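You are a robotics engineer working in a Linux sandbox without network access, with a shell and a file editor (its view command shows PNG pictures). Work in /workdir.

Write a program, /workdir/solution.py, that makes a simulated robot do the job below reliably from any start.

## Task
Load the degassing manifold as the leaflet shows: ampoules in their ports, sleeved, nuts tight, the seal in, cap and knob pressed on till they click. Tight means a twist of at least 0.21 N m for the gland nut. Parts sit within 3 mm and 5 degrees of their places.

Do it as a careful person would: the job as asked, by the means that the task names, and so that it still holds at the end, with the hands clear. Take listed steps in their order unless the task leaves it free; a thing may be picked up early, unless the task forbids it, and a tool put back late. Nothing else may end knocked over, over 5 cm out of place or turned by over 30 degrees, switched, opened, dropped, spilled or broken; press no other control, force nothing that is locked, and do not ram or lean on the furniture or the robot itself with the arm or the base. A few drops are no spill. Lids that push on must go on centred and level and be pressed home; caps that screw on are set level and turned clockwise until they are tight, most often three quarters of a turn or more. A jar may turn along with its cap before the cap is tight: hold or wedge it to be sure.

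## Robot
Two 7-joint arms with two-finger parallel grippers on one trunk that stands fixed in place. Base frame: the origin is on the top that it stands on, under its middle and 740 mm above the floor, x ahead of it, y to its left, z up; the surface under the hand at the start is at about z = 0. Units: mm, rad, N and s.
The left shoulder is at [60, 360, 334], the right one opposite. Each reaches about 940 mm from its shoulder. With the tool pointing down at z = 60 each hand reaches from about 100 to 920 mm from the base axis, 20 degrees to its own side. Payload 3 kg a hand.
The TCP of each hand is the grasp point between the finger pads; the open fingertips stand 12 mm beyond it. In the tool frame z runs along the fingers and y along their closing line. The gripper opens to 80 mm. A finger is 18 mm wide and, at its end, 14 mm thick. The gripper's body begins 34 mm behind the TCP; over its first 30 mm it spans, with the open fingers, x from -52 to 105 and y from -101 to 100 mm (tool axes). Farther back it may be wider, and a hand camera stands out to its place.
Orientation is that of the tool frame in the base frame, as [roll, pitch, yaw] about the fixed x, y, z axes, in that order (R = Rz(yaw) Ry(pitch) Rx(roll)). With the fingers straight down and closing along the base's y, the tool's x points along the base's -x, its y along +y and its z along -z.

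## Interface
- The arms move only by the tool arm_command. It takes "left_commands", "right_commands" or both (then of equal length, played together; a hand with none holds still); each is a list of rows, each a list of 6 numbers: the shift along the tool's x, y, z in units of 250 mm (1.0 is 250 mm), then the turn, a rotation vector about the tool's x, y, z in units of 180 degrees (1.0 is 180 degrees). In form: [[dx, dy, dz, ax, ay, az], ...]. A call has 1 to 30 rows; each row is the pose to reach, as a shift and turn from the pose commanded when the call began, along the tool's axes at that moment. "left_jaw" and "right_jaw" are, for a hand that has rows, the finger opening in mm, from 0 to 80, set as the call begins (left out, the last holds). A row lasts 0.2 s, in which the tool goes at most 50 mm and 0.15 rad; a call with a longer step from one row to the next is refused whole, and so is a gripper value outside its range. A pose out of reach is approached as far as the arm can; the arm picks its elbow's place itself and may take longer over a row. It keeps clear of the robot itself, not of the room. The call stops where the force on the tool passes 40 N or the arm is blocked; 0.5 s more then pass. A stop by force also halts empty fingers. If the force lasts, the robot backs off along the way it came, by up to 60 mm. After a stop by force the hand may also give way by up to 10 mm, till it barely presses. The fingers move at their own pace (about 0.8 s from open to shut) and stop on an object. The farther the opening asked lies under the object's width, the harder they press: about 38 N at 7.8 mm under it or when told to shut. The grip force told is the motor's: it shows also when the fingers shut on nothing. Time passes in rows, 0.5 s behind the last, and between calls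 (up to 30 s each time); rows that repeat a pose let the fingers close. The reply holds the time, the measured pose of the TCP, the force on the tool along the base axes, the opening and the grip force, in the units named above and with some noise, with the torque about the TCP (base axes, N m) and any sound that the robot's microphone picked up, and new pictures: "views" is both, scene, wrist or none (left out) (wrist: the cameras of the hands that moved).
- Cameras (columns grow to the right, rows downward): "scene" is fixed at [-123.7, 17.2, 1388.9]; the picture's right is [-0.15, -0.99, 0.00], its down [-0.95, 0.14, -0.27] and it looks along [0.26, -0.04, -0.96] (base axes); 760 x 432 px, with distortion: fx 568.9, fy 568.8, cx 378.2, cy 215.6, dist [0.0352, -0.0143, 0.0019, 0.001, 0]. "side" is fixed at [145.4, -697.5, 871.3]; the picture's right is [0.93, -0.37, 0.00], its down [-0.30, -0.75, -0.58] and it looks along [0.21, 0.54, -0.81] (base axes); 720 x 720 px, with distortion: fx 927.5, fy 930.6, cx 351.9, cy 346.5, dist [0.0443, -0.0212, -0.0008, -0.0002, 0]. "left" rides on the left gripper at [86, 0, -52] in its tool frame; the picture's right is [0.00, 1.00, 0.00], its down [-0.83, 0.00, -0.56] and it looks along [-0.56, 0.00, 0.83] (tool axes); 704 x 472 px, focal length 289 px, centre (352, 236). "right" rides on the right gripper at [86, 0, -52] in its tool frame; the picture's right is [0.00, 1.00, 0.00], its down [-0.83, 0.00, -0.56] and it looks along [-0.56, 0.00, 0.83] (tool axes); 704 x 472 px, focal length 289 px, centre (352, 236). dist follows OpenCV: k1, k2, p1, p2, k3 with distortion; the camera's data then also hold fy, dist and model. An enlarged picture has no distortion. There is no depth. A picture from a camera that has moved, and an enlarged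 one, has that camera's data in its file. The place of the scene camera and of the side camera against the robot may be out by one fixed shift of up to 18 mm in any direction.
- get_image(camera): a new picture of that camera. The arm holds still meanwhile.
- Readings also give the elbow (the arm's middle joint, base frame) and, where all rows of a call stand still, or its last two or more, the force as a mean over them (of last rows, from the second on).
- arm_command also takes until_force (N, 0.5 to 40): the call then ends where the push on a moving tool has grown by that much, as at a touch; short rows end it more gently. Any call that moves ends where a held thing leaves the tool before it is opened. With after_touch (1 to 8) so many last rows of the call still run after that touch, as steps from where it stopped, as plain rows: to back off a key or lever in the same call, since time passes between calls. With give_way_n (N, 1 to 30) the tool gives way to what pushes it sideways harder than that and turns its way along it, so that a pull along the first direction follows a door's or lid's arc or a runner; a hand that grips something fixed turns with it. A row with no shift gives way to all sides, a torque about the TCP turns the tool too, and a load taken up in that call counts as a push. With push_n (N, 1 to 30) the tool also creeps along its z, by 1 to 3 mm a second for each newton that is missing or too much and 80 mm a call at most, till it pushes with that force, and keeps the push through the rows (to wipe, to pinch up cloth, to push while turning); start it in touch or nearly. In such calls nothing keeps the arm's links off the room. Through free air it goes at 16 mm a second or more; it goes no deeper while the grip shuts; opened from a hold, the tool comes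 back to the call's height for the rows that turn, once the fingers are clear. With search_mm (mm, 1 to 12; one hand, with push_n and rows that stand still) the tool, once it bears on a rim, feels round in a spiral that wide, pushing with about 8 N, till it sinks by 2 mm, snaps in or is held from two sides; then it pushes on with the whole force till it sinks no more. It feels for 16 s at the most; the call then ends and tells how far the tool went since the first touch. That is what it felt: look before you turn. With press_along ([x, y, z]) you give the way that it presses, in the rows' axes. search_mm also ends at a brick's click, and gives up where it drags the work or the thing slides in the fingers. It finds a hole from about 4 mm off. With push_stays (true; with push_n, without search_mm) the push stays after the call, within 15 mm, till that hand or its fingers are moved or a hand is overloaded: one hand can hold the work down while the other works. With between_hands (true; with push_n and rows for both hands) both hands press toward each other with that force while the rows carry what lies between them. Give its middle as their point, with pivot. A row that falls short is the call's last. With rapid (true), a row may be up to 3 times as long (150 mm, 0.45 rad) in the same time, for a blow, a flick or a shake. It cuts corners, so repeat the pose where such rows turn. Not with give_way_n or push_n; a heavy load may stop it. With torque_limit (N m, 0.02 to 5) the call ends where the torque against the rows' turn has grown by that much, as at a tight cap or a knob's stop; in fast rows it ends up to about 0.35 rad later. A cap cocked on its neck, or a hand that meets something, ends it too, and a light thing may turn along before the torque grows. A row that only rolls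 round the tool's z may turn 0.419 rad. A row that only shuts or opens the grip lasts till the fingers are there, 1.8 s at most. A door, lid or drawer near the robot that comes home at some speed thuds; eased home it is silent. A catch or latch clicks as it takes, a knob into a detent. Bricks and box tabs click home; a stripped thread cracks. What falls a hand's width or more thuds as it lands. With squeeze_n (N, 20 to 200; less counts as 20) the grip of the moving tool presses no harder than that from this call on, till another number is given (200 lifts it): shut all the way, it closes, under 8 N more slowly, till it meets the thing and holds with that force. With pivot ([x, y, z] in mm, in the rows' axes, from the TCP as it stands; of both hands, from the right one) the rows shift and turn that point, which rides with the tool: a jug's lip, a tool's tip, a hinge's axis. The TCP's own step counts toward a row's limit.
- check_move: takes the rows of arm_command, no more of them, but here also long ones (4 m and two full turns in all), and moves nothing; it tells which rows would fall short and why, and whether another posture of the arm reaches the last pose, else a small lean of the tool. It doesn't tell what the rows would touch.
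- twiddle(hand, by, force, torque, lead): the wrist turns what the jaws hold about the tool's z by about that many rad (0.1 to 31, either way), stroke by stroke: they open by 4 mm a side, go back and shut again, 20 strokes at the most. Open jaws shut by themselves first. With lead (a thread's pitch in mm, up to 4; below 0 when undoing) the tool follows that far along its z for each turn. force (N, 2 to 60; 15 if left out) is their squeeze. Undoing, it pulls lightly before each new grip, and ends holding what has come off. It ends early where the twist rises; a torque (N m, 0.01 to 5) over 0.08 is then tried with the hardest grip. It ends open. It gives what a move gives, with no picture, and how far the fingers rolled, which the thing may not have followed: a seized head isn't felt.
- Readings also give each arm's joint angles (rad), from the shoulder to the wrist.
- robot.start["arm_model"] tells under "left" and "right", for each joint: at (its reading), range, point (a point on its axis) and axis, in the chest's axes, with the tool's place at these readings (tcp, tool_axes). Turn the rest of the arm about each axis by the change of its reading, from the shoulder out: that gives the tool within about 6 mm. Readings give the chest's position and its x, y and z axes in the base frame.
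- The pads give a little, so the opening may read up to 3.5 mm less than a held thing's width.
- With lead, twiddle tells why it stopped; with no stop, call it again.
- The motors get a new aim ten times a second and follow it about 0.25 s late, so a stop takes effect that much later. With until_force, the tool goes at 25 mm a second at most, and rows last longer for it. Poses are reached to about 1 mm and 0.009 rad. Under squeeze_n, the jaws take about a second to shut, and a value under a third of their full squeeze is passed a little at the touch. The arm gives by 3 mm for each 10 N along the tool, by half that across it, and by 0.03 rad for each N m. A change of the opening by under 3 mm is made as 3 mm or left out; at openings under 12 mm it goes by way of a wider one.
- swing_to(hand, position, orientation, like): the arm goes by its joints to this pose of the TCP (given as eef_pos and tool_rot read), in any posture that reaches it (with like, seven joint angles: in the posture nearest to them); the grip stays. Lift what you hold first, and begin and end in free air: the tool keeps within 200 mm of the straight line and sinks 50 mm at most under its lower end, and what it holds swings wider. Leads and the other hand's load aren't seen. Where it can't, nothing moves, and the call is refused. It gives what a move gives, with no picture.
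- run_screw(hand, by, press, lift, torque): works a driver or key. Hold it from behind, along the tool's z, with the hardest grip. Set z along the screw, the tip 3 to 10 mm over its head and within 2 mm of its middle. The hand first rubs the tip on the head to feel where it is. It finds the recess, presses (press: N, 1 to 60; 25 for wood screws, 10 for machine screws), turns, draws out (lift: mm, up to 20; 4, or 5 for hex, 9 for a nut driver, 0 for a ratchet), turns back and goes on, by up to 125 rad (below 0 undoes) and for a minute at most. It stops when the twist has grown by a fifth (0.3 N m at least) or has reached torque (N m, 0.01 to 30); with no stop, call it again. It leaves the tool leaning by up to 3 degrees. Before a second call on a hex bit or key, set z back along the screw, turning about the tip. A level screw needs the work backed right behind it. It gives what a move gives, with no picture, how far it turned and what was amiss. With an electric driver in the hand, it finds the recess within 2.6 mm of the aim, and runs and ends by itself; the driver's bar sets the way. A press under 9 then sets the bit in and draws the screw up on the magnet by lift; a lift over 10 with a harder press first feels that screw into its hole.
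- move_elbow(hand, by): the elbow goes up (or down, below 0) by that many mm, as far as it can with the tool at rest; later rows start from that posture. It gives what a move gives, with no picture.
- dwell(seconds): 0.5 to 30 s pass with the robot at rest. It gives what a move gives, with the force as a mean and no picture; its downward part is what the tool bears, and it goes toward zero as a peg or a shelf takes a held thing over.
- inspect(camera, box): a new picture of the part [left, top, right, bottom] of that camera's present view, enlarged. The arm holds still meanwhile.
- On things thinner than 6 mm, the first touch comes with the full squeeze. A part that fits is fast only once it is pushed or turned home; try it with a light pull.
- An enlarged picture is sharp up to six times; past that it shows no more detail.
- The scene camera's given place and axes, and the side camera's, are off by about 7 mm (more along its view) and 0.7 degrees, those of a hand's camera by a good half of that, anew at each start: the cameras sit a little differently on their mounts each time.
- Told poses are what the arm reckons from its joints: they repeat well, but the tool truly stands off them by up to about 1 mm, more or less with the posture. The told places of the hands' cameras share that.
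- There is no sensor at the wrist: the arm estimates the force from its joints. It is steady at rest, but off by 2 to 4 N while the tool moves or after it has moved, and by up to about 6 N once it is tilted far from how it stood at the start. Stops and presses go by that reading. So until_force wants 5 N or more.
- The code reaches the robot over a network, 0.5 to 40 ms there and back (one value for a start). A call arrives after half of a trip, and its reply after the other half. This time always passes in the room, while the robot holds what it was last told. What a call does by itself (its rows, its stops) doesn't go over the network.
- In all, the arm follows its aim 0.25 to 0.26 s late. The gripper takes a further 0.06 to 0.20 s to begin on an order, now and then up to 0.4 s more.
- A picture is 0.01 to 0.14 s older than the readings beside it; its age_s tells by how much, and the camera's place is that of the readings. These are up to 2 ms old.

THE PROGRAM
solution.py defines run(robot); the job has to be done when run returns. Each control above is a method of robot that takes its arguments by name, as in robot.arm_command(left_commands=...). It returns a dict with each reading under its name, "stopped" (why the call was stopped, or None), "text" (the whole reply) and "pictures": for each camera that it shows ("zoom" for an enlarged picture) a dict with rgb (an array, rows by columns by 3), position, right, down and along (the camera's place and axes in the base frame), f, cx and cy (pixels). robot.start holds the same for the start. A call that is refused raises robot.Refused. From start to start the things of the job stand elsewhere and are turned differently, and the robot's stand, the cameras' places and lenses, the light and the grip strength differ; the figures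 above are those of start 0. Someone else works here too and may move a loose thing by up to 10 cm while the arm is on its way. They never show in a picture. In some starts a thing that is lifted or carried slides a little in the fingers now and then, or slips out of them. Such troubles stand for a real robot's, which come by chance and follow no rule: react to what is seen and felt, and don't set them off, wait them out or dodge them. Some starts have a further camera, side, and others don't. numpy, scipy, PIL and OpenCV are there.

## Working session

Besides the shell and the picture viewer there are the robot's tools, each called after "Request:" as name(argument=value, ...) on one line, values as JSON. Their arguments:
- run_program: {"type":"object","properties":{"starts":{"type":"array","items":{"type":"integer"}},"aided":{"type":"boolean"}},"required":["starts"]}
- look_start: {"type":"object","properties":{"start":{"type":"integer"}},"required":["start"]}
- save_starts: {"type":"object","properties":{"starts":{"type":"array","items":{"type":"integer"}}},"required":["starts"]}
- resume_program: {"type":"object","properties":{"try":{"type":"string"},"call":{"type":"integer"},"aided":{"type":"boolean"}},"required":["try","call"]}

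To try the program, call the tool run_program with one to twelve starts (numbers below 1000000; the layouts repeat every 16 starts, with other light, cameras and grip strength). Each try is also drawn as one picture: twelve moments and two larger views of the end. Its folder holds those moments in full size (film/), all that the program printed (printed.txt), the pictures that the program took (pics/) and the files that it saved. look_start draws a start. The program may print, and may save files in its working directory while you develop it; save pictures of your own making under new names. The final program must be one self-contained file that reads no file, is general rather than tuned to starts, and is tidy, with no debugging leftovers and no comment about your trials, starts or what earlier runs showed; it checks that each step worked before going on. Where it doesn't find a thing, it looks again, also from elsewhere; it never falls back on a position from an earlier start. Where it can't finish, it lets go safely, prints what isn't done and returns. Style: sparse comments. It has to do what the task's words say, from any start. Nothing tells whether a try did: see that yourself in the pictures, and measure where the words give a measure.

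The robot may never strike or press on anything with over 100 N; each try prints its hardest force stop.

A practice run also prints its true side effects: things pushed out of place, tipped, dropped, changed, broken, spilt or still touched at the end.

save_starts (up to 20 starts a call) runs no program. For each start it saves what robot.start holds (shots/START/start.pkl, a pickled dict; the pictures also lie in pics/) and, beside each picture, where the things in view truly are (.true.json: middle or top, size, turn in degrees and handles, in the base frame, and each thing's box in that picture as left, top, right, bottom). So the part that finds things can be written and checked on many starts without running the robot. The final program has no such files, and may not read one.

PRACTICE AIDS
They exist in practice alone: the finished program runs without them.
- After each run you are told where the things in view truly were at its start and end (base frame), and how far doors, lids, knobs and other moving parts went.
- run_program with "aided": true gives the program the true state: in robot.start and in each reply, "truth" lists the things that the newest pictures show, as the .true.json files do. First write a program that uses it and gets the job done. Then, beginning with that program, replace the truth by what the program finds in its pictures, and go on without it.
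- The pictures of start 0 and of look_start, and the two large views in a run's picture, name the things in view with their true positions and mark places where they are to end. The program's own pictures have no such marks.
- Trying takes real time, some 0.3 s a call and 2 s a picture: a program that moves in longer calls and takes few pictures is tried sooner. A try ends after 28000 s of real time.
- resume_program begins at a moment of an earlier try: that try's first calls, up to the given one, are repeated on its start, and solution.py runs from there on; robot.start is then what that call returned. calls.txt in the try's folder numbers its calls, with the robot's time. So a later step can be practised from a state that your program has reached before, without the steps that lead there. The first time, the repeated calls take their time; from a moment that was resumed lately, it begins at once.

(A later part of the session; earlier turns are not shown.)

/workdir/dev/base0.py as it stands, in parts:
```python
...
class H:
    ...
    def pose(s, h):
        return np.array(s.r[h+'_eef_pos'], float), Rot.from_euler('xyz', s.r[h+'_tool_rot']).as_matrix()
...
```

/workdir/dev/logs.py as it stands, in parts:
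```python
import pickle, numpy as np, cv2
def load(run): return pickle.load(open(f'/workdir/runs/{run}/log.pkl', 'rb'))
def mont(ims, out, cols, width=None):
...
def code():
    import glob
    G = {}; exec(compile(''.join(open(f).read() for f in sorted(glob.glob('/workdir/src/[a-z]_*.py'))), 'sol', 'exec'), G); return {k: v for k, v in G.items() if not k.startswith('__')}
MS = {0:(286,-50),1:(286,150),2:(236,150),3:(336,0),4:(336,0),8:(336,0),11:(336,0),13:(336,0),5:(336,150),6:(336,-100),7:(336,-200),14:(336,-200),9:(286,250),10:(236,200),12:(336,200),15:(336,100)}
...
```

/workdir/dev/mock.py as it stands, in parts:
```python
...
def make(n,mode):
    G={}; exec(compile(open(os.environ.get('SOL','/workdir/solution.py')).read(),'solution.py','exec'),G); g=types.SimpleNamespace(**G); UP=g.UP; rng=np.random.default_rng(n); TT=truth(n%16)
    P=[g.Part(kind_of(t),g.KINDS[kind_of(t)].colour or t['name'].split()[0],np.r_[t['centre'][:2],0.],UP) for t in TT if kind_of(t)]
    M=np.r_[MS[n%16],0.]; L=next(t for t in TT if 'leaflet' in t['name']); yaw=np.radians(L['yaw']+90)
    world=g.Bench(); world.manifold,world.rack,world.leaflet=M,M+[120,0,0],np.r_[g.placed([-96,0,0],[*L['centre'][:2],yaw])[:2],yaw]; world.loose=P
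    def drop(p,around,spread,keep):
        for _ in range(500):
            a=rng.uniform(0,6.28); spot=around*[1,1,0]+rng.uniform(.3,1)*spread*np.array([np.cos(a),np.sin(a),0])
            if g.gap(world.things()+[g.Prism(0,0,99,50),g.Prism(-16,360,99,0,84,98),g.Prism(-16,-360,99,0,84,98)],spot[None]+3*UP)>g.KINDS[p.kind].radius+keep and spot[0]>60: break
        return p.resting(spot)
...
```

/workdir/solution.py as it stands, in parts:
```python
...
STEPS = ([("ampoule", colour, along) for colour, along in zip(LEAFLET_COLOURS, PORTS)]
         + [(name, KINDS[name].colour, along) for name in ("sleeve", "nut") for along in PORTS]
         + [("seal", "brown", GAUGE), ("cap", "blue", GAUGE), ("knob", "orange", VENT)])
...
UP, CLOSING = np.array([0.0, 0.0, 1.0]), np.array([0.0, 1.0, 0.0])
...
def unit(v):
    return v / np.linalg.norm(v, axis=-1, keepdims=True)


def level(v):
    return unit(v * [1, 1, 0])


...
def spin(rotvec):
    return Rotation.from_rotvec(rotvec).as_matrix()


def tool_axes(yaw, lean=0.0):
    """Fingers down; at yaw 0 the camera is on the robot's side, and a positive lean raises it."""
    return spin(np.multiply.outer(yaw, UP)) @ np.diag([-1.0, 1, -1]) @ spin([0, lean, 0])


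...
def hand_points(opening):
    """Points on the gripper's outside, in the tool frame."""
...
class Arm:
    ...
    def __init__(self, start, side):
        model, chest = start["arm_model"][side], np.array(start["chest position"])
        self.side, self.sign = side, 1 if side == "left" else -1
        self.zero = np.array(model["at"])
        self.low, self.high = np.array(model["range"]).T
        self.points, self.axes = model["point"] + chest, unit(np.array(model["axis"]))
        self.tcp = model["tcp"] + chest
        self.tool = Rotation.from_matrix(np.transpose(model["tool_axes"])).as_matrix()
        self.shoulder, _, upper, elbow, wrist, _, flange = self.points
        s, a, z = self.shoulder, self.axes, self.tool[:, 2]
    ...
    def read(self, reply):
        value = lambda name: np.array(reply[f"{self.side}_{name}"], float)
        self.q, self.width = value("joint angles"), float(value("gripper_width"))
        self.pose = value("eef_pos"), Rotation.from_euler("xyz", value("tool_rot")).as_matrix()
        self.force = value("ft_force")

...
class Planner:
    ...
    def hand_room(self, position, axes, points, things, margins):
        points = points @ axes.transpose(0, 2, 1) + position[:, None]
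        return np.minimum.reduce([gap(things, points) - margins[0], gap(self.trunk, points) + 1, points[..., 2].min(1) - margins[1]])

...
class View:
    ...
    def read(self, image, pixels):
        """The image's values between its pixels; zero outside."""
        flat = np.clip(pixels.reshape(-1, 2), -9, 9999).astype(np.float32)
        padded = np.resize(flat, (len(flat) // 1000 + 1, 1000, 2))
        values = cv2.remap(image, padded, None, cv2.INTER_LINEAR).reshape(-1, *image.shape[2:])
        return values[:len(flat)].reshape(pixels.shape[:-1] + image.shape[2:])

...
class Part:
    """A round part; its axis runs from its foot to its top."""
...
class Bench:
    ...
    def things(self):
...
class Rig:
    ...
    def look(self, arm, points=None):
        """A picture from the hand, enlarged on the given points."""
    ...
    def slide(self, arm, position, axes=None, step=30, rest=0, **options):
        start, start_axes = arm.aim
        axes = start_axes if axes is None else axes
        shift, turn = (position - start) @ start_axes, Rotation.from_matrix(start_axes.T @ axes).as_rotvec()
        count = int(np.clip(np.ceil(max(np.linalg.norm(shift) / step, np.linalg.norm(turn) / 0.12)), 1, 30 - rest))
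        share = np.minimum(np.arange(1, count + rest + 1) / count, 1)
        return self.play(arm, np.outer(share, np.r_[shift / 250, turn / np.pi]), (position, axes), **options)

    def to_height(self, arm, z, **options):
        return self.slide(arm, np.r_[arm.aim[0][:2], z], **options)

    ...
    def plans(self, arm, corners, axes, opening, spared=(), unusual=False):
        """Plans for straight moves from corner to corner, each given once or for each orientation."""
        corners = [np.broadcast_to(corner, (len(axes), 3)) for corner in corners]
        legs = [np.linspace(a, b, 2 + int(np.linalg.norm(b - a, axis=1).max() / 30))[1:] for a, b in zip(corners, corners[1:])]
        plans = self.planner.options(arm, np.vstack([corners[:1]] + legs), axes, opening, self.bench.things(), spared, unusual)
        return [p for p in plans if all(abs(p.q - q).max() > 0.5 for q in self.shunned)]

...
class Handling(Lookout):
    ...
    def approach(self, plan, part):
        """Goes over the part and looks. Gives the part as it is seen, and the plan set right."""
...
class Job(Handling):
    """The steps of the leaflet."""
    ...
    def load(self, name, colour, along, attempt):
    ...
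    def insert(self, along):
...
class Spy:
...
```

View /tmp/m.png

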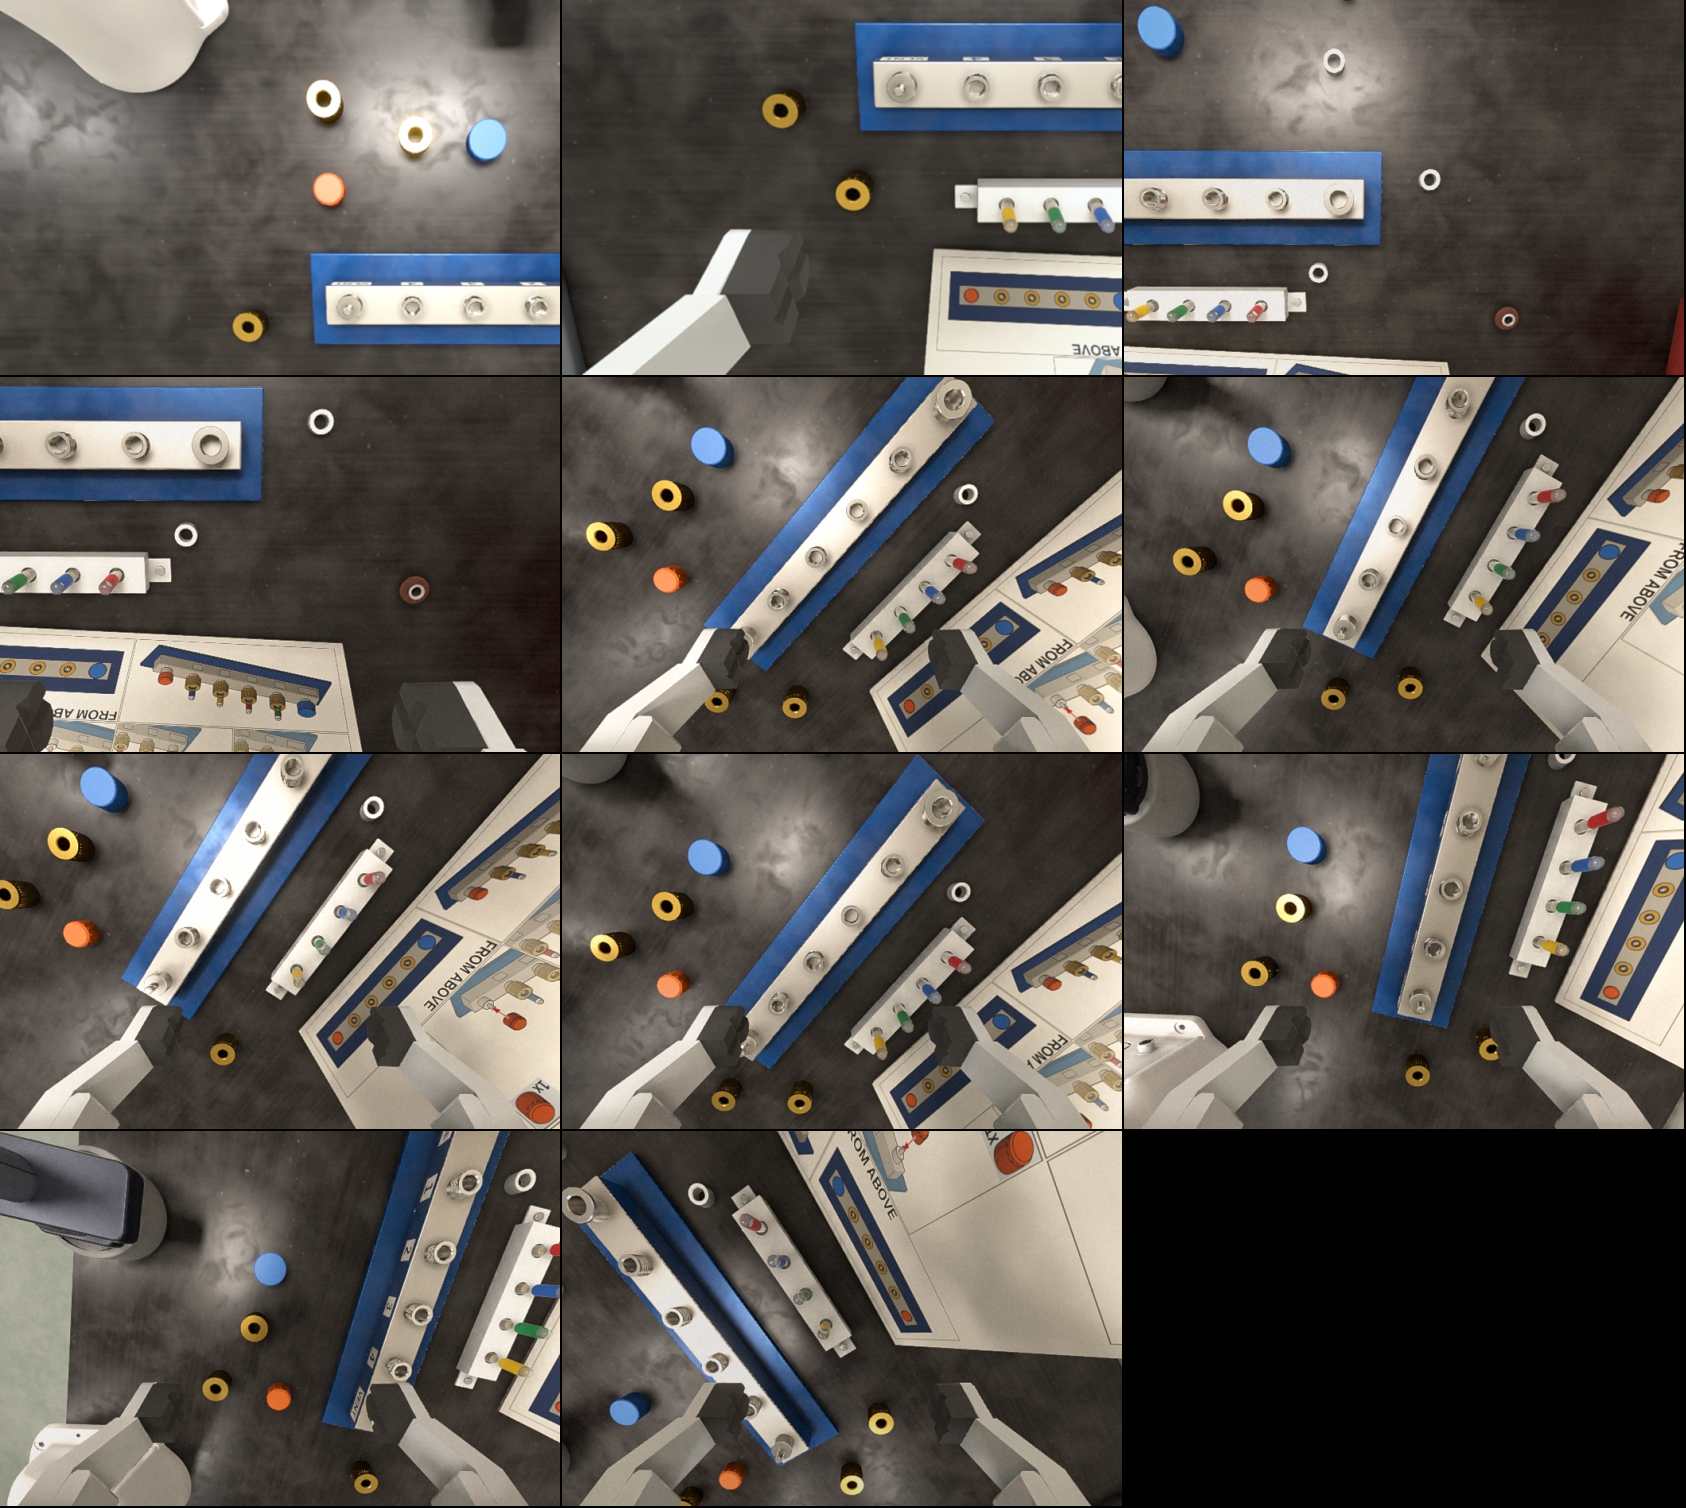

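```bash
cd /workdir && grep -l " sweep " runs/02[04]_*/out.txt; grep -h " free " runs/02[04]_*/out.txt | cut -c1-190; sed -n 60,100p dev/mock.py; grep -v "swing" runs/024_start42/out.txt | head -24 | cut -c1-260
```

```text
37 44.6 free <blue cap [535.5 235.3   0. ] [0. 0. 1.]> <left cost 2.4 at [534. 237.  71.] z [ 0.21 -0.21 -0.96] y [0.71 0.71 0.  ] open 52.0>
53 68.2 free <white sleeve [222.5 291.    0. ] [0. 0. 1.]> <right cost 2.1 at [222. 291.  71.] z [ 0.  0. -1.] y [-0.71 -0.71  0.  ] open 36.0>
71 97.5 free <brass nut [ 218.3 -302.7    0. ] [0. 0. 1.]> <left cost 1.7 at [ 218. -303.   75.] z [ 0.  0. -1.] y [ 0.5  -0.87  0.  ] open 46.0>
382 532.3 free <brass nut [ 392.3 -482.     0. ] [0. 0. 1.]> <right cost 2.5 at [ 392. -482.   75.] z [ 0.  0. -1.] y [0.71 0.71 0.  ] open 46.0>
34 40.3 free <blue cap [217.5 523.    0. ] [0. 0. 1.]> <left cost 4.2 at [220. 526.  71.] z [-0.34 -0.59 -0.73] y [-0.87  0.5   0.  ] open 52.0>
51 75.4 free <brass nut [100.3 158.9   0. ] [0. 0. 1.]> <right cost 1.7 at [100. 159.  75.] z [ 0.  0. -1.] y [-0.5  -0.87  0.  ] open 46.0>
70 104.6 free <white sleeve [257.  406.5   0. ] [0. 0. 1.]> <right cost 2.5 at [259. 406.  71.] z [-0.26  0.15 -0.96] y [-0.5  -0.87  0.  ] open 36.0>
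409 560.5 free <brass nut [ 283.4 -229.2   15. ] [ 0.91 -0.43  0.  ]> <left cost -17.2 at [ 296. -235.   71.] z [-0.39  0.18 -0.9 ] y [-0.43 -0.91  0.  ] open 46.0>
412 565.0 free <brass nut [ 303.8 -238.9   15. ] [-0.91  0.42  0.  ]> <left cost -15.7 at [ 291. -233.   71.] z [ 0.39 -0.18 -0.9 ] y [0.42 0.91 0.  ] open 46.0>
475 661.2 free <brown seal [384.3 495.6   0. ] [0. 0. 1.]> <left cost 2.6 at [386. 496.  71.] z [-0.27 -0.11 -0.96] y [-0.38  0.92  0.  ] open 44.0>
525 723.8 free <blue cap [526.4 469.9   0. ] [0. 0. 1.]> <left cost 1.5 at [526. 470.  71.] z [ 0.  0. -1.] y [0.5  0.87 0.  ] open 52.0>
34 40.5 free <brass nut [449.6 -29.5   0. ] [0. 0. 1.]> <left cost 3.4 at [446. -32.  71.] z [ 0.23  0.18 -0.96] y [-0.61  0.79  0.  ] open 46.0>
53 72.9 free <orange knob [58.8 98.3  0. ] [0. 0. 1.]> <right cost 2.6 at [59. 98. 71.] z [ 0.  0. -1.] y [ 0.26 -0.97  0.  ] open 46.0>
59 85.4 free <brass nut [79.6 35.2  0. ] [0. 0. 1.]> <right cost 2.8 at [81. 36. 71.] z [-0.27 -0.11 -0.96] y [ 0.38 -0.92  0.  ] open 46.0>
75 110.7 free <orange knob [-35.7  89.6   0. ] [0. 0. 1.]> <right cost 4.8 at [-40.  92.  71.] z [ 0.68 -0.39 -0.62] y [-0.5  -0.87  0.  ] open 58.0>
75 110.7 free <orange knob [-35.7  89.6   0. ] [0. 0. 1.]> <right cost 5.1 at [-40.  91.  71.] z [ 0.72 -0.3  -0.62] y [-0.38 -0.92  0.  ] open 58.0>
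75 110.7 free <orange knob [-35.7  89.6   0. ] [0. 0. 1.]> <right cost 5.1 at [-36.  94.  71.] z [ 0.09 -0.68 -0.73] y [-0.99 -0.13  0.  ] open 46.0>
75 110.7 free <orange knob [-35.7  89.6   0. ] [0. 0. 1.]> <right cost 5.2 at [-38.  94.  71.] z [ 0.39 -0.68 -0.62] y [-0.87 -0.5   0.  ] open 58.0>
75 110.7 free <orange knob [-35.7  89.6   0. ] [0. 0. 1.]> <right cost 5.5 at [-33.  93.  71.] z [-0.53 -0.53 -0.66] y [-0.71  0.71  0.  ] open 46.0>
92 166.3 free <blue cap [228.  418.6   0. ] [0. 0. 1.]> <right cost 3.3 at [230. 417.  71.] z [-0.38  0.22 -0.9 ] y [-0.5  -0.87  0.  ] open 52.0>
109 196.6 free <white sleeve [134.1 233.2   0. ] [0. 0. 1.]> <right cost 2.4 at [135. 232.  71.] z [-0.18  0.23 -0.96] y [-0.79 -0.61  0.  ] open 36.0>
129 224.5 free <white sleeve [ 52.1 490.8   0. ] [0. 0. 1.]> <left cost 5.9 at [ 52. 496.  71.] z [-0.   -0.78 -0.62] y [-1.  0.  0.] open 48.0>
149 263.2 free <white sleeve [ 57.7 231.5   0. ] [0. 0. 1.]> <left cost 6.0 at [ 58. 227.  71.] z [-0.1   0.78 -0.62] y [0.99 0.13 0.  ] open 48.0>
166 292.7 free <brown seal [151.3 437.6   0. ] [0. 0. 1.]> <left cost 6.4 at [157. 442.  71.] z [-0.62 -0.48 -0.62] y [-0.61  0.79  0.  ] open 56.0>
300 458.8 free <white sleeve [359.3 471.3   0. ] [0. 0. 1.]> <left cost 3.6 at [359. 471.  71.] z [ 0.  0. -1.] y [0.26 0.97 0.  ] open 36.0>
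462 712.2 free <brass nut [475.9 590.5   0. ] [0. 0. 1.]> <left cost 2.0 at [476. 590.  75.] z [ 0.  0. -1.] y [-0.97  0.26  0.  ] open 46.0>
34 39.0 free <brass nut [ 244.2 -321.7    0. ] [0. 0. 1.]> <left cost 1.5 at [ 244. -322.   75.] z [ 0.  0. -1.] y [ 0.5  -0.87  0.  ] open 46.0>
50 62.0 free <white sleeve [234.4 386.5   0. ] [0. 0. 1.]> <right cost 2.9 at [236. 385.  71.] z [-0.31  0.31 -0.9 ] y [-0.71 -0.71  0.  ] open 36.0>
376 502.1 free <brass nut [ 250.9 -285.3   15. ] [-0.33  0.94  0.  ]> <left cost -15.6 at [ 245. -269.   71.] z [ 0.18 -0.5  -0.85] y [0.94 0.33 0.  ] open 46.0>
34 39.3 free <brown seal [216.9 482.    0. ] [0. 0. 1.]> <left cost 4.4 at [221. 485.  71.] z [-0.62 -0.48 -0.62] y [-0.61  0.79  0.  ] open 56.0>
404 556.6 free <brown seal [516.7 509.4   0. ] [0. 0. 1.]> <left cost 1.3 at [517. 509.  72.] z [ 0.  0. -1.] y [0.5  0.87 0.  ] open 44.0>
440 604.3 free <blue cap [431.  371.8   0. ] [0. 0. 1.]> <right cost 2.4 at [429. 371.  71.] z [ 0.27  0.11 -0.96] y [ 0.38 -0.92  0.  ] open 52.0>
34 38.7 free <orange knob [ 218.2 -420.5    0. ] [0. 0. 1.]> <left cost 3.4 at [ 221. -419.   71.] z [-0.49 -0.28 -0.83] y [-0.5   0.87  0.  ] open 46.0>
40 49.1 free <orange knob [ 274.4 -458.8    0. ] [0. 0. 1.]> <left cost 3.8 at [ 276. -455.   71.] z [-0.34 -0.59 -0.73] y [-0.87  0.5   0.  ] open 46.0>
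52 55.1 free <white sleeve [369.1 380.    0. ] [0. 0. 1.]> <left cost 3.4 at [371. 380.  71.] z [-0.3   0.   -0.96] y [0. 1. 0.] open 36.0>
67 78.1 free <brass nut [ 302.  -429.8    0. ] [0. 0. 1.]> <left cost 2.4 at [ 303. -428.   71.] z [-0.11 -0.27 -0.96] y [ 0.92 -0.38  0.  ] open 46.0>
83 103.6 free <orange knob [ 212.4 -302.9    0. ] [0. 0. 1.]> <left cost 2.3 at [ 212. -303.   71.] z [ 0.  0. -1.] y [ 0.5  -0.87  0.  ] open 46.0>
37 45.1 free <orange knob [ 287.3 -539.7    0. ] [0. 0. 1.]> <right cost 3.1 at [ 290. -542.   71.] z [-0.45  0.34 -0.83] y [0.61 0.79 0.  ] open 46.0>
54 75.3 free <brass nut [ 308.7 -475.3    0. ] [0. 0. 1.]> <right cost 3.2 at [ 312. -477.   71.] z [-0.63  0.26 -0.73] y [0.38 0.92 0.  ] open 46.0>
70 101.2 free <brass nut [ 154.4 -484.     0. ] [0. 0. 1.]> <right cost 5.2 at [ 154. -486.   71.] z [ 0.    0.3  -0.96] y [-1.  0.  0.] open 46.0>
227 298.2 free <white sleeve [176.8 103.6   0. ] [0. 0. 1.]> <right cost 1.5 at [177. 104.  71.] z [ 0.  0. -1.] y [-0.87 -0.5   0.  ] open 36.0>
359 497.2 free <brass nut [ 450.8 -361.5    0. ] [0. 0. 1.]> <right cost 1.7 at [ 451. -362.   75.] z [ 0.  0. -1.] y [-0.5   0.87  0.  ] open 46.0>
426 602.8 free <brass nut [ 515.8 -540.     0. ] [0. 0. 1.]> <right cost 0.9 at [ 516. -540.   75.] z [ 0.  0. -1.] y [-0.5   0.87  0.  ] open 46.0>
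530 748.6 free <orange knob [ 476. -601.    0.] [0. 0. 1.]> <right cost 1.5 at [ 476. -601.   71.] z [ 0.  0. -1.] y [-0.5   0.87  0.  ] open 46.0>
34 38.6 free <white sleeve [154.7 240.1   0. ] [0. 0. 1.]> <right cost 2.4 at [155. 238.  71.] z [ 0.    0.3  -0.96] y [-1.  0.  0.] open 36.0>
52 68.8 free <brown seal [171.4 377.8   0. ] [0. 0. 1.]> <left cost 7.2 at [179. 379.  74.] z [-0.81 -0.11 -0.58] y [-0.13  0.99  0.  ] open 56.0>
388 534.6 free <brass nut [ 225.3 -110.    15. ] [ 0.45 -0.89  0.  ]> <left cost -0.8 at [ 230. -119.   71.] z [ 0.13 -0.26 -0.96] y [0.89 0.45 0.  ] open 46.0>
405 556.3 free <brass nut [ 239.5 -131.6   15. ] [-0.33  0.94  0.  ]> <left cost 1.8 at [ 236. -121.   71.] z [ 0.  0. -1.] y [-0.33  0.94  0.  ] open 39.0>
420 576.6 free <brass nut [ 199.5 -111.1   15. ] [-0.26  0.97  0.  ]> <left cost -16.1 at [196. -98.  71.] z [ 0.08 -0.29 -0.96] y [0.97 0.26 0.  ] open 46.0>
423 581.6 free <brass nut [192.5 -90.4  15. ] [ 0.26 -0.97  0.  ]> <left cost -16.6 at [ 196. -104.   71.] z [-0.11  0.42 -0.9 ] y [-0.97 -0.26  0.  ] open 46.0>
34 39.4 free <orange knob [416.4  99.3   0. ] [0. 0. 1.]> <right cost 2.4 at [415. 100.  71.] z [ 0.23 -0.18 -0.96] y [-0.61 -0.79  0.  ] open 46.0>
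52 65.4 free <brown seal [258.3 595.6   0. ] [0. 0. 1.]> <left cost 2.9 at [261. 598.  71.] z [-0.4  -0.4  -0.83] y [-0.71  0.71  0.  ] open 44.0>
69 93.5 free <white sleeve [273.6 517.8   0. ] [0. 0. 1.]> <left cost 3.3 at [277. 520.  71.] z [-0.54 -0.41 -0.73] y [-0.61  0.79  0.  ] open 36.0>
85 120.3 free <blue cap [109.9 245.6   0. ] [0. 0. 1.]> <left cost 5.8 at [112. 241.  71.] z [-0.3   0.72 -0.62] y [0.92 0.38 0.  ] open 64.0>
198 254.4 free <white sleeve [469.5 555.5   0. ] [0. 0. 1.]> <left cost 1.5 at [470. 556.  71.] z [ 0.  0. -1.] y [0.26 0.97 0.  ] open 36.0>
237 309.5 free <white sleeve [403.7 406.4   0. ] [0. 0. 1.]> <right cost 2.9 at [403. 405.  71.] z [ 0.15  0.26 -0.96] y [ 0.87 -0.5   0.  ] open 36.0>
273 362.0 free <white sleeve [392.7 501.1   0. ] [0. 0. 1.]> <left cost 2.4 at [394. 502.  71.] z [-0.27 -0.11 -0.96] y [-0.38  0.92  0.  ] open 36.0>
91 114.2 free <brass nut [  34.  -152.6    0. ] [0. 0. 1.]> <left cost 3.2 at [  34. -151.   71.] z [-0.08 -0.29 -0.96] y [ 0.97 -0.26  0.  ] open 46.0>
108 144.9 free <white sleeve [ 97.1 222.    0. ] [0. 0. 1.]> <right cost 2.7 at [ 99. 218.  71.] z [-0.15  0.26 -0.96] y [-0.87 -0.5   0.  ] open 36.0>
127 173.2 free <brown seal [153.5 464.5   0. ] [0. 0. 1.]> <left cost 5.5 at [157. 468.  71.] z [-0.55 -0.55 -0.62] y [-0.71  0.71  0.  ] open 56.0>
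242 332.1 free <white sleeve [356.6 530.3   0. ] [0. 0. 1.]> <left cost 2.7 at [358. 531.  71.] z [-0.26 -0.15 -0.96] y [-0.5   0.87  0.  ] open 36.0>
37 45.7 free <white sleeve [299. 539.   0.] [0. 0. 1.]> <left cost 3.0 at [302. 541.  71.] z [-0.45 -0.34 -0.83] y [-0.61  0.79  0.  ] open 36.0>
53 69.2 free <blue cap [240.3 489.1   0. ] [0. 0. 1.]> <left cost 3.9 at [244. 492.  71.] z [-0.62 -0.48 -0.62] y [-0.61  0.79  0.  ] open 64.0>
68 96.4 free <white sleeve [150.1 240.7   0. ] [0. 0. 1.]> <right cost 2.4 at [150. 239.  71.] z [ 0.    0.3  -0.96] y [-1.  0.  0.] open 36.0>
86 126.2 free <white sleeve [176.9 307.2   0. ] [0. 0. 1.]> <right cost 4.3 at [181. 305.  71.] z [-0.69  0.29 -0.66] y [0.38 0.92 0.  ] open 36.0>
240 322.0 free <white sleeve [414.6 562.9  10. ] [0.76 0.65 0.  ]> <left cost -16.8 at [421. 568.  71.] z [-0.33 -0.28 -0.9 ] y [ 0.65 -0.76  0.  ] open 36.0>
250 339.8 free <white sleeve [423.8 568.7  10. ] [-0.8 -0.6  0. ]> <left cost -16.8 at [421. 567.  71.] z [-0.35 -0.26 -0.9 ] y [ 0.6 -0.8  0. ] open 36.0>
259 357.2 free <white sleeve [422.1 569.8  10. ] [-0.79 -0.61  0.  ]> <left cost -16.8 at [419. 568.  71.] z [-0.34 -0.27 -0.9 ] y [ 0.61 -0.79  0.  ] open 36.0>
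512 747.6 free <blue cap [496.3 560.1   0. ] [0. 0. 1.]> <left cost 1.5 at [496. 560.  71.] z [ 0.  0. -1.] y [0.26 0.97 0.  ] open 52.0>
61 72.7 free <brass nut [ 231.  -604.9    0. ] [0. 0. 1.]> <right cost 3.0 at [ 233. -608.   71.] z [-0.34  0.45 -0.83] y [0.79 0.61 0.  ] open 46.0>
79 103.0 free <brass nut [ 253.6 -463.3    0. ] [0. 0. 1.]> <right cost 3.9 at [ 254. -463.   75.] z [ 0.  0. -1.] y [ 0.87 -0.5   0.  ] open 46.0>
98 136.0 free <brass nut [ 209.6 -301.9    0. ] [0. 0. 1.]> <left cost 2.4 at [ 210. -300.   71.] z [-0.15 -0.26 -0.96] y [ 0.87 -0.5   0.  ] open 46.0>
371 494.7 free <brass nut [ 496.7 -560.2    0. ] [0. 0. 1.]> <right cost 0.9 at [ 497. -560.   75.] z [ 0.  0. -1.] y [-0.26  0.97  0.  ] open 46.0>
439 601.6 free <brass nut [ 482.7 -375.1    0. ] [0. 0. 1.]> <right cost 1.1 at [ 483. -375.   75.] z [ 0.  0. -1.] y [-0.5   0.87  0.  ] open 46.0>
543 748.5 free <orange knob [ 390.2 -536.6    0. ] [0. 0. 1.]> <right cost 2.2 at [ 392. -537.   71.] z [-0.26  0.15 -0.96] y [0.5  0.87 0.  ] open 46.0>
34 39.3 free <white sleeve [262.5 414.8   0. ] [0. 0. 1.]> <right cost 2.7 at [264. 414.  71.] z [-0.23  0.18 -0.96] y [-0.61 -0.79  0.  ] open 36.0>
409 575.4 free <brown seal [469.2 391.7   0. ] [0. 0. 1.]> <left cost 1.9 at [469. 392.  72.] z [ 0.  0. -1.] y [0.26 0.97 0.  ] open 44.0>
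            return s.reply(None,'snap' if k.get('until_force',0) in(22,32) else '')
        def get_image(s,camera): return dict(pictures={camera:dict(s.start['pictures'][camera],rgb=np.full((4,4,3),90,np.uint8)+np.arange(4,dtype=np.uint8)[:,None]*np.arange(4,dtype=np.uint8)[:,None,None])},text='',stopped=None)
        def inspect(s,camera,box): r=s.get_image(camera); r['pictures']={'zoom':r['pictures'][camera]}; return r
    B=g.Bench
    def ff(b,v): b.manifold,b.rack,b.leaflet=world.manifold,world.rack,world.leaflet; return True
    def sees(v,p): return np.linalg.norm((p.middle-v.position)[:2])<max(v.position[2],130)*(1.5 if v.position[2]>380 else .9)
    def fp(b,v,hiding,thorough=False):
        known=[p for p in b.loose if sees(v,p)]; b.loose=[p for p in b.loose if p not in known]
        for p in world.loose:
            if sees(v,p) and (p.upright or thorough or any(np.linalg.norm(p.middle-k.middle)<10 for k in known)) and all(np.linalg.norm(p.middle-k.middle)>12 for k in b.loose): b.loose.append(g.replace(p))
    def rec(b,v,guesses,span):
        for p in world.loose:
            if np.linalg.norm(p.middle-guesses[0].middle)<span+8 and p.kind in [x.kind for x in guesses]:
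                b.loose=[k for k in b.loose if np.linalg.norm(k.middle-p.middle)>17]+[g.replace(p)]; return b.loose[-1]
    B.find_fixtures=ff; B.refine_fixtures=lambda *a:None; B.fit_mount=lambda *a:np.zeros(6); B.find_parts=fp; B.recognise=rec; B.find_place=lambda b,v,along,h:b.place(along)
    G['seen_in_hand']=lambda v,h:h; G['match']=lambda v,p,*a:(p[0],1)
    return G,Mock(),world
if __name__=='__main__':
  for n in map(int,sys.argv[2:]):
    os.makedirs(f'/tmp/mock/{n}',exist_ok=True); os.chdir(f'/tmp/mock/{n}')
    G,m,w=make(n,sys.argv[1]); t=time.time(); G['run'](m)
    o=open('out.txt').read(); print(n,len(w.fitted)==15,'sim',round(m.t),'cpu',round(time.time()-t),'mishaps',o.count('MISHAP'),'gazes',o.count('gaze'),'free',o.count(' free '),'sweep',o.count(' sweep '),'events',len(m.events),flush=True)
21 22.7 MISHAP calibrate 0 there is no place to look from
34 40.2 survey [235.82 199.84   0.  ] [355.37 200.78  -0.  ] [422.16 122.75  -0.06] [array([ 5.74, -2.98, -7.5 , -0.  ,  0.  , -0.  ]), array([-0.81,  1.97, -1.86,  0.  , -0.  , -0.  ])] [<yellow ampoule [355.6 136.8   0. ] [0. 0. 1.]>, <green ampoule [355.7 1
34 40.2 gaze [235.82 199.84   0.  ] 280 [('nut', 'brass')]
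37 44.5   fallen [] missing [('nut', 'brass')]
37 44.5 gaze [245.82 199.84   0.  ] 280 [('nut', 'brass')]
40 46.6   fallen [] missing [('nut', 'brass')]
40 46.6 gaze [305.82 199.84   0.  ] 280 [('nut', 'brass')]
43 49.0   fallen [] missing [('nut', 'brass')]
43 49.0 gaze [200.82 260.46   0.  ] 280 [('nut', 'brass')]
48 56.6   fallen [] missing [('nut', 'brass')]
48 56.6 gaze [200.82 139.21   0.  ] 280 [('nut', 'brass')]
51 59.1   fallen [] missing [('nut', 'brass')]
51 59.1 gaze [ 75.82 199.84   0.  ] 280 [('nut', 'brass')]
54 62.2   fallen [] missing [('nut', 'brass')]
54 62.2 gaze [415.82 199.84   0.  ] 280 [('nut', 'brass')]
57 66.6   fallen [] missing [('nut', 'brass')]
57 66.6 gaze [245.82  -0.16   0.  ] 280 [('nut', 'brass')]
60 70.0   fallen [] missing [('nut', 'brass')]
60 70.0 gaze [245.82 399.84   0.  ] 280 [('nut', 'brass')]
63 74.2   fallen [] missing [('nut', 'brass')]
63 74.2 gaze [75.82 -0.16  0.  ] 280 [('nut', 'brass')]
67 78.5   fallen [] missing [('nut', 'brass')]
67 78.5 gaze [ 75.82 399.84   0.  ] 280 [('nut', 'brass')]
71 84.0   fallen [] missing [('nut', 'brass')]
```

```bash
cd /workdir && ls dev tmp | head -120 | tr '\n' ' '; cat dev/build.sh tmp/ed.py; grep -v "swing\|gaze\|fallen" runs/024_start42/out.txt | sed -n 2,20p | cut -c1-1500
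```

```text
dev: aided.py base0.py build.sh kin0.py log.py logs.py mock.py mockall.sh mont.py probe1.py showlog.py vis0.py  tmp: a.png a0.png a0n.png a1.png a1n.png b.png d1.py dbg.py e1.py e2.py e3.py e4.py e5.py e6.py e7.py e8.py e9.py ed.py g1.py g2.py g3.pkl g3.py k1.py m1.py m2.py m3.py own.py rad.py sc0.png sc1.png sc2.png sc3.png sum.sh sw.py sw2.py sw3.py truth.py v1.py v10.py v11.py v12.py v12b.py v13.py v14.py v15.py v2.py v3.py v4.py v45.py v5.py v6.py v7.py v8.py v9.py #!/bin/bash
cd /workdir; cat src/[a-z]_*.py > solution.py; [ -n "$1" ] && cat dev/$1.py >> solution.py; python3 -m py_compile solution.py; wc -l solution.py
def sub(path, a, b):
    path='/workdir/'+path; s=open(path).read(); assert s.count(a)==1,(path,a,s.count(a)); open(path,'w').write(s.replace(a,b))
def between(path, a, b, new):
    path='/workdir/'+path; s=open(path).read(); assert s.count(a)==1,(path,a,s.count(a)); i=s.index(a); j=s.index(b,i+1) if b else len(s); open(path,'w').write(s[:i]+new+s[j:])
34 40.2 survey [235.82 199.84   0.  ] [355.37 200.78  -0.  ] [422.16 122.75  -0.06] [array([ 5.74, -2.98, -7.5 , -0.  ,  0.  , -0.  ]), array([-0.81,  1.97, -1.86,  0.  , -0.  , -0.  ])] [<yellow ampoule [355.6 136.8   0. ] [0. 0. 1.]>, <green ampoule [355.7 178.6   0. ] [0. 0. 1.]>, <blue ampoule [355.5 220.9   0. ] [0. 0. 1.]>, <orange knob [126.6 138.5   0. ] [0. 0. 1.]>, <brass nut [ 186.3 -193.5    0. ] [0. 0. 1.]>, <brass nut [345.7 -84.3   0. ] [0. 0. 1.]>, <brass nut [232.9 -99.7   0. ] [0. 0. 1.]>, <white sleeve [ 97.8 221.9   0. ] [0. 0. 1.]>, <red ampoule [356.8 264.4   0. ] [0. 0. 1.]>, <white sleeve [129.7 264.    0. ] [0. 0. 1.]>, <brown seal [152.2 465.2   0. ] [0. 0. 1.]>, <white sleeve [355.7 530.1   0. ] [0. 0. 1.]>, <white sleeve [409.6 416.5   0. ] [0. 0. 1.]>, <blue cap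 [417.6 563.1   0. ] [0. 0. 1.]>] missing [('nut', 'brass')]
91 114.2 free <brass nut [  34.  -152.6    0. ] [0. 0. 1.]> <left cost 3.2 at [  34. -151.   71.] z [-0.08 -0.29 -0.96] y [ 0.97 -0.26  0.  ] open 46.0>
94 121.9 approach <brass nut [  34.  -152.6    0. ] [0. 0. 1.]> <brass nut [  33.7 -152.9    0. ] [0. 0. 1.]> <left cost 3.2 at [  34. -151.   71.] z [-0.08 -0.29 -0.96] y [ 0.97 -0.26  0.  ] open 46.0>
99 129.0 picked <brass nut [ 3.3 -0.  15.4] [-0.3   0.   -0.95]> 30.4
108 144.9 put <brass nut [455.8 639.8   0. ] [0. 0. 1.]> <left cost 1.9 at [455. 639.  71.] z [ 0.15  0.26 -0.96] y [-0.87  0.5   0.  ] open 46.4>
108 144.9 free <white sleeve [ 97.1 222.    0. ] [0. 0. 1.]> <right cost 2.7 at [ 99. 218.  71.] z [-0.15  0.26 -0.96] y [-0.87 -0.5   0.  ] open 36.0>
114 154.9 approach <white sleeve [ 97.1 222.    0. ] [0. 0. 1.]> <white sleeve [ 96.9 221.3   0. ] [0. 0. 1.]> <right cost 2.7 at [ 99. 218.  71.] z [-0.15  0.26 -0.96] y [-0.87 -0.5   0.  ] open 36.0>
119 161.6 picked <white sleeve [ 1.   0.  16.4] [-0.3  -0.   -0.96]> 20.4
127 173.2 put <white sleeve [335.8  19.8   0. ] [0. 0. 1.]> <right cost 2.1 at [332.  18.  71.] z [ 0.26  0.15 -0.96] y [-0.5   0.87  0.  ] open 36.4>
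127 173.2 free <brown seal [153.5 464.5   0. ] [0. 0. 1.]> <left cost 5.5 at [157. 468.  71.] z [-0.55 -0.55 -0.62] y [-0.71  0.71  0.  ] open 56.0>
131 182.7 approach <brown seal [153.5 464.5   0. ] [0. 0. 1.]> <brown seal [153.7 465.5   0. ] [0. 0. 1.]> <left cost 5.5 at [157. 469.  71.] z [-0.55 -0.55 -0.62] y [-0.71  0.71  0.  ] open 56.0>
136 189.7 picked <brown seal [-9.7  0.  14.3] [ 0.78 -0.   -0.62]> 27.0
144 204.1 put <brown seal [ 135.8 -120.2    0. ] [0. 0. 1.]> <left cost 2.0 at [ 140. -123.   72.] z [-0.68  0.39 -0.62] y [0.5  0.87 0.  ] open 43.0>
144 204.1 MISHAP clear_corners 0 the sleeve is out of reach
144 204.1 MISHAP clear_corners 1 the sleeve is out of reach
144 204.1 MISHAP clear_corners 2 the sleeve is out of reach
144 204.1 MISHAP clear_corners 3 the sleeve is out of reach
144 204.1 MISHAP clear_corners 4 the sleeve is out of reach
144 204.1 MISHAP clear_corners 5 the sleeve is out of reach
```

```bash
cd /workdir && cp /tmp/solution_log_v2.py solution.py && cat > tmp/dr1.py <<'EOF'
import sys,os,time; sys.path.insert(0,'/workdir/dev'); os.chdir('/tmp')
from mock import *
G,m,w=make(10,'n'); g=types.SimpleNamespace(**G); UP=g.UP
job=g.Job(g.Spy(m)); b=job.bench; b.manifold,b.rack,b.leaflet=w.manifold,w.rack,w.leaflet
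part=next(p for p in w.loose if abs(p.foot[0]-129)<2); b.loose=[p for p in w.loose if abs(p.foot[0]-97)>2]
others=[x for x in b.things() if x!=part.prism]
for opening in (0,80):
  pts=g.hand_points(opening)
  for lean in (-0.65,-0.55,-0.45,-0.3,0,0.3,0.6,0.8,0.95):
    for tilt in (-0.4,-0.25,-0.1,0.1,0.25,0.4):
        yaws=np.arange(72)*np.pi/36
        axes=g.tool_axes(yaws,lean)@g.spin([tilt,0,0])
        tips=pts[pts[:,2]==12]; tip=tips[(tips@axes[0].T)[:,2].argmin()]
        low=part.foot+10*UP-axes@tip
        room=job.planner.hand_room(low,axes,pts,others,g.WORK)
        if (room>0).any():
            ok=room>0; out=[]
            for arm in job.arms:
                pl=job.plans(arm,(low[ok]+55*UP,low[ok]),axes[ok],opening,[part.prism],True)
                out.append((len(pl),round(pl[0].cost,1) if pl else None))
            print(opening,lean,tilt,np.round(np.degrees(yaws[ok])),np.round(room.max(),1),out)
EOF
python3 tmp/dr1.py
```

```text
0 0.8 -0.4 [320. 325.] 0.2 [(3, np.float64(4.8)), (25, np.float64(3.1))]
0 0.8 0.1 [325. 330. 335.] 0.5 [(3, np.float64(5.3)), (54, np.float64(2.6))]
0 0.95 -0.4 [280. 285. 305. 310.] 1.8 [(94, np.float64(3.7)), (15, np.float64(4.1))]
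0 0.95 -0.25 [275. 295.] 0.2 [(34, np.float64(4.0)), (6, np.float64(5.0))]
80 0.8 0.1 [320. 325. 330. 335. 340.] 1.8 [(11, np.float64(5.0)), (69, np.float64(2.3))]
80 0.8 0.25 [320. 325. 330. 335.] 0.9 [(9, np.float64(5.1)), (60, np.float64(2.3))]
80 0.8 0.4 [290. 320. 325.] 0.5 [(7, np.float64(4.9)), (46, np.float64(2.4))]
80 0.95 0.1 [290. 295. 300. 305. 310. 330. 335.] 2.0 [(126, np.float64(3.7)), (67, np.float64(2.6))]
80 0.95 0.25 [285. 290. 295. 330.] 1.7 [(76, np.float64(3.7)), (44, np.float64(2.6))]
80 0.95 0.4 [270. 275. 280. 285.] 1.6 [(101, np.float64(3.6)), (53, np.float64(2.8))]
```

```bash
cd /workdir && cat > dev/resume.py <<'EOF'
"""usage: resume.py RUN CALL body.py  -> solution.py that continues from that call with the bench as last logged; body uses `job`."""
import sys,pickle,glob,base64,numpy as np
run,call,body=sys.argv[1],int(sys.argv[2]),open(sys.argv[3]).read()
L=pickle.load(open(f'/workdir/runs/{run}/log.pkl','rb')); e=next((e for e in L if e['n']>call),L[-1])
st=pickle.load(open(f"/workdir/shots/{int(run.split('start')[1])%16}/start.pkl",'rb'))
last={x['side']:x for x in L if x['n']<=e['n']}
state=dict(model=st['arm_model'],fix=e['fix'],loose=e['loose'],fitted=e['fitted'],arms={s:(x['mount'],x['cast']) for s,x in last.items()},step=e['step'],
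           f={s:next(x['pic']['f'] for x in L if x['side']==s and x['by']=='calibrate') for s in last})
src=''.join(open(f).read() for f in sorted(glob.glob('/workdir/src/[a-z]_*.py')))+open('/workdir/dev/log.py').read()
src+=f'''
import base64
S=pickle.loads(base64.b64decode({base64.b64encode(pickle.dumps(state))!r}))
def run(robot):
    robot=Spy(robot); robot.start=dict(robot.start,arm_model=S['model'],pictures={{s:dict(rgb=np.zeros((472,704,3)),f=f) for s,f in S['f'].items()}})
    job=Job(robot); b=job.bench; b.manifold,b.rack,b.leaflet=S['fix']; b.loose=[Part(*p) for p in S['loose']]; b.fitted=[Part(*p) for p in S['fitted']]
    for a in job.arms:
        a.mount,a.cast=S['arms'][a.side]
        if np.linalg.norm(a.pose[0]-a.parking.position)>30: job.working=a
    if S['step']: job.to_do=list(STEPS[STEPS.index(S['step'][0]):])
    try: body(job,robot)
    except Exception: print(traceback.format_exc()[-900:])
    pickle.dump(LOG,open('log.pkl','wb'))
def body(job,robot):
    b=job.bench; left,right=job.arms
'''+''.join('    '+l+'\n' for l in body.split('\n'))
open('/workdir/solution.py','w').write(src)
EOF
cat > tmp/b1.py <<'EOF'
part=next(p for p in b.loose if abs(p.foot[0]-129)<4)
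pts=hand_points(80); tips=pts[pts[:,2]==12]; ch=[]
along=unit(np.array([0.25,-1,0]))
for lean,tilt in ((0.8,0.1),(0.8,0.25),(0.9,0.15)):
    axes=tool_axes(np.arange(72)*np.pi/36,lean)@spin([tilt,0,0]); tip=tips[(tips@axes[0].T)[:,2].argmin()]
    low=part.foot+10*UP-axes@tip+3*level(part.foot-left.shoulder)
    ch+=job.plans(right,(low+55*UP,low,low+60*along),axes,80,[part.prism],True)[:1]
print(ch)
plan=min(ch,key=lambda p:p.cost)
plan,part=job.approach(plan,part); arm=plan.arm
low=plan.position-55*UP
job.slide(arm,low+12*UP,plan.axes,rest=1)
print(job.slide(arm,low-4*UP,step=1,until_force=5),arm.pose[0]-low,arm.force)
job.look(arm)
job.slide(arm,low+60*along,step=4); print(arm.pose[0]-low,arm.force)
job.look(arm)
job.to_height(arm,plan.position[2],step=10,rest=1)
job.look(arm)
EOF
python3 dev/resume.py 024_start42 144 tmp/b1.py
```

```text
(no output)
```

Request:
resume_program(try="024_start42", call=144)

```text
start 42: the program ran to its end; ended at 213 s after 5 calls; force stops 0; side effects: none; picture: runs/025_start42/film.png
truly, at the start (base frame, mm): green banded ampoule middle [356.0, 179.0, 32.0], turned -90.0 degrees; seal sleeve middle [97.0, 222.0, 6.0], turned 103.0 degrees; red banded ampoule middle [356.0, 263.0, 32.0], turned -90.0 degrees; seal sleeve middle [357.0, 529.0, 6.0], turned 45.0 degrees; yellow banded ampoule middle [356.0, 137.0, 32.0], turned -90.0 degrees; seal sleeve middle [410.0, 415.0, 6.0], turned -24.0 degrees; blue banded ampoule middle [356.0, 221.0, 32.0], turned -90.0 degrees; seal sleeve middle [129.0, 264.0, 6.0], turned -39.0 degrees; port seal middle [153.0, 465.0, 6.0], turned -37.0 degrees; gland nut middle [33.0, -153.0, 12.0], turned -130.0 degrees; gland nut middle [346.0, -84.0, 12.0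], turned -67.0 degrees; gland nut middle [186.0, -193.0, 12.0], turned -111.0 degrees; gland nut middle [233.0, -100.0, 12.0], turned 61.0 degrees; port cap middle [419.0, 561.0, 10.0], turned -22.0 degrees; vent knob middle [127.0, 139.0, 9.0], turned -38.0 degrees; manifold leaflet middle [517.0, 115.0, 133.0], turned -94.0 degrees
truly, at the end (base frame, mm): green banded ampoule middle [356.0, 179.0, 32.0], turned -90.0 degrees; seal sleeve middle [337.0, 21.0, 6.0], turned 13.0 degrees; red banded ampoule middle [356.0, 263.0, 32.0], turned -90.0 degrees; seal sleeve middle [357.0, 529.0, 6.0], turned 45.0 degrees; yellow banded ampoule middle [356.0, 137.0, 32.0], turned -90.0 degrees; seal sleeve middle [410.0, 415.0, 6.0], turned -24.0 degrees; blue banded ampoule middle [356.0, 221.0, 32.0], turned -90.0 degrees; seal sleeve middle [129.0, 264.0, 6.0], turned -39.0 degrees; port seal middle [135.0, -120.0, 6.0], turned -112.0 degrees; gland nut middle [456.0, 640.0, 12.0], turned 34.0 degrees; gland nut middle [346.0, -84.0, 12.0], turned -67.0 degrees; gland nut middle [186.0, -193.0, 12.0], turned -111.0 degrees; gland nut middle [233.0, -100.0, 12.0], turned 61.0 degrees; port cap middle [419.0, 561.0, 10.0], turned -22.0 degrees; vent knob middle [127.0, 139.0, 9.0], turned -38.0 degrees; degassing manifold block middle [236.0, 200.0, 33.0], turned -90.0 degrees
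[<right cost 2.1 at [97. 93. 84.] z [-0.61  0.38 -0.69] y [ 0.58  0.81 -0.07] open 80>]
Traceback (most recent call last):
  File "solution.py", line 1604, in run
    try: body(job,robot)
         ~~~~^^^^^^^^^^^
  File "solution.py", line 1618, in body
    plan,part=job.approach(plan,part); arm=plan.arm
              ~~~~~~~~~~~~^^^^^^^^^^^
  File "solution.py", line 1570, in new
    r = old(s, *a, **k)
  File "solution.py", line 1214, in approach
    raise Mishap(f"the {part.kind} has been moved")
<run_path>.Mishap: the knob has been moved
```

```bash
cd /workdir && sed -i 's/if abs(p.foot\[0\]-129)<4/if abs(p.foot[1]-264)<4 and p.kind=="sleeve"/' tmp/b1.py && python3 dev/resume.py 024_start42 144 tmp/b1.py; ls runs/025_start42/pics
```

```text
178_right.json
178_right.png
```

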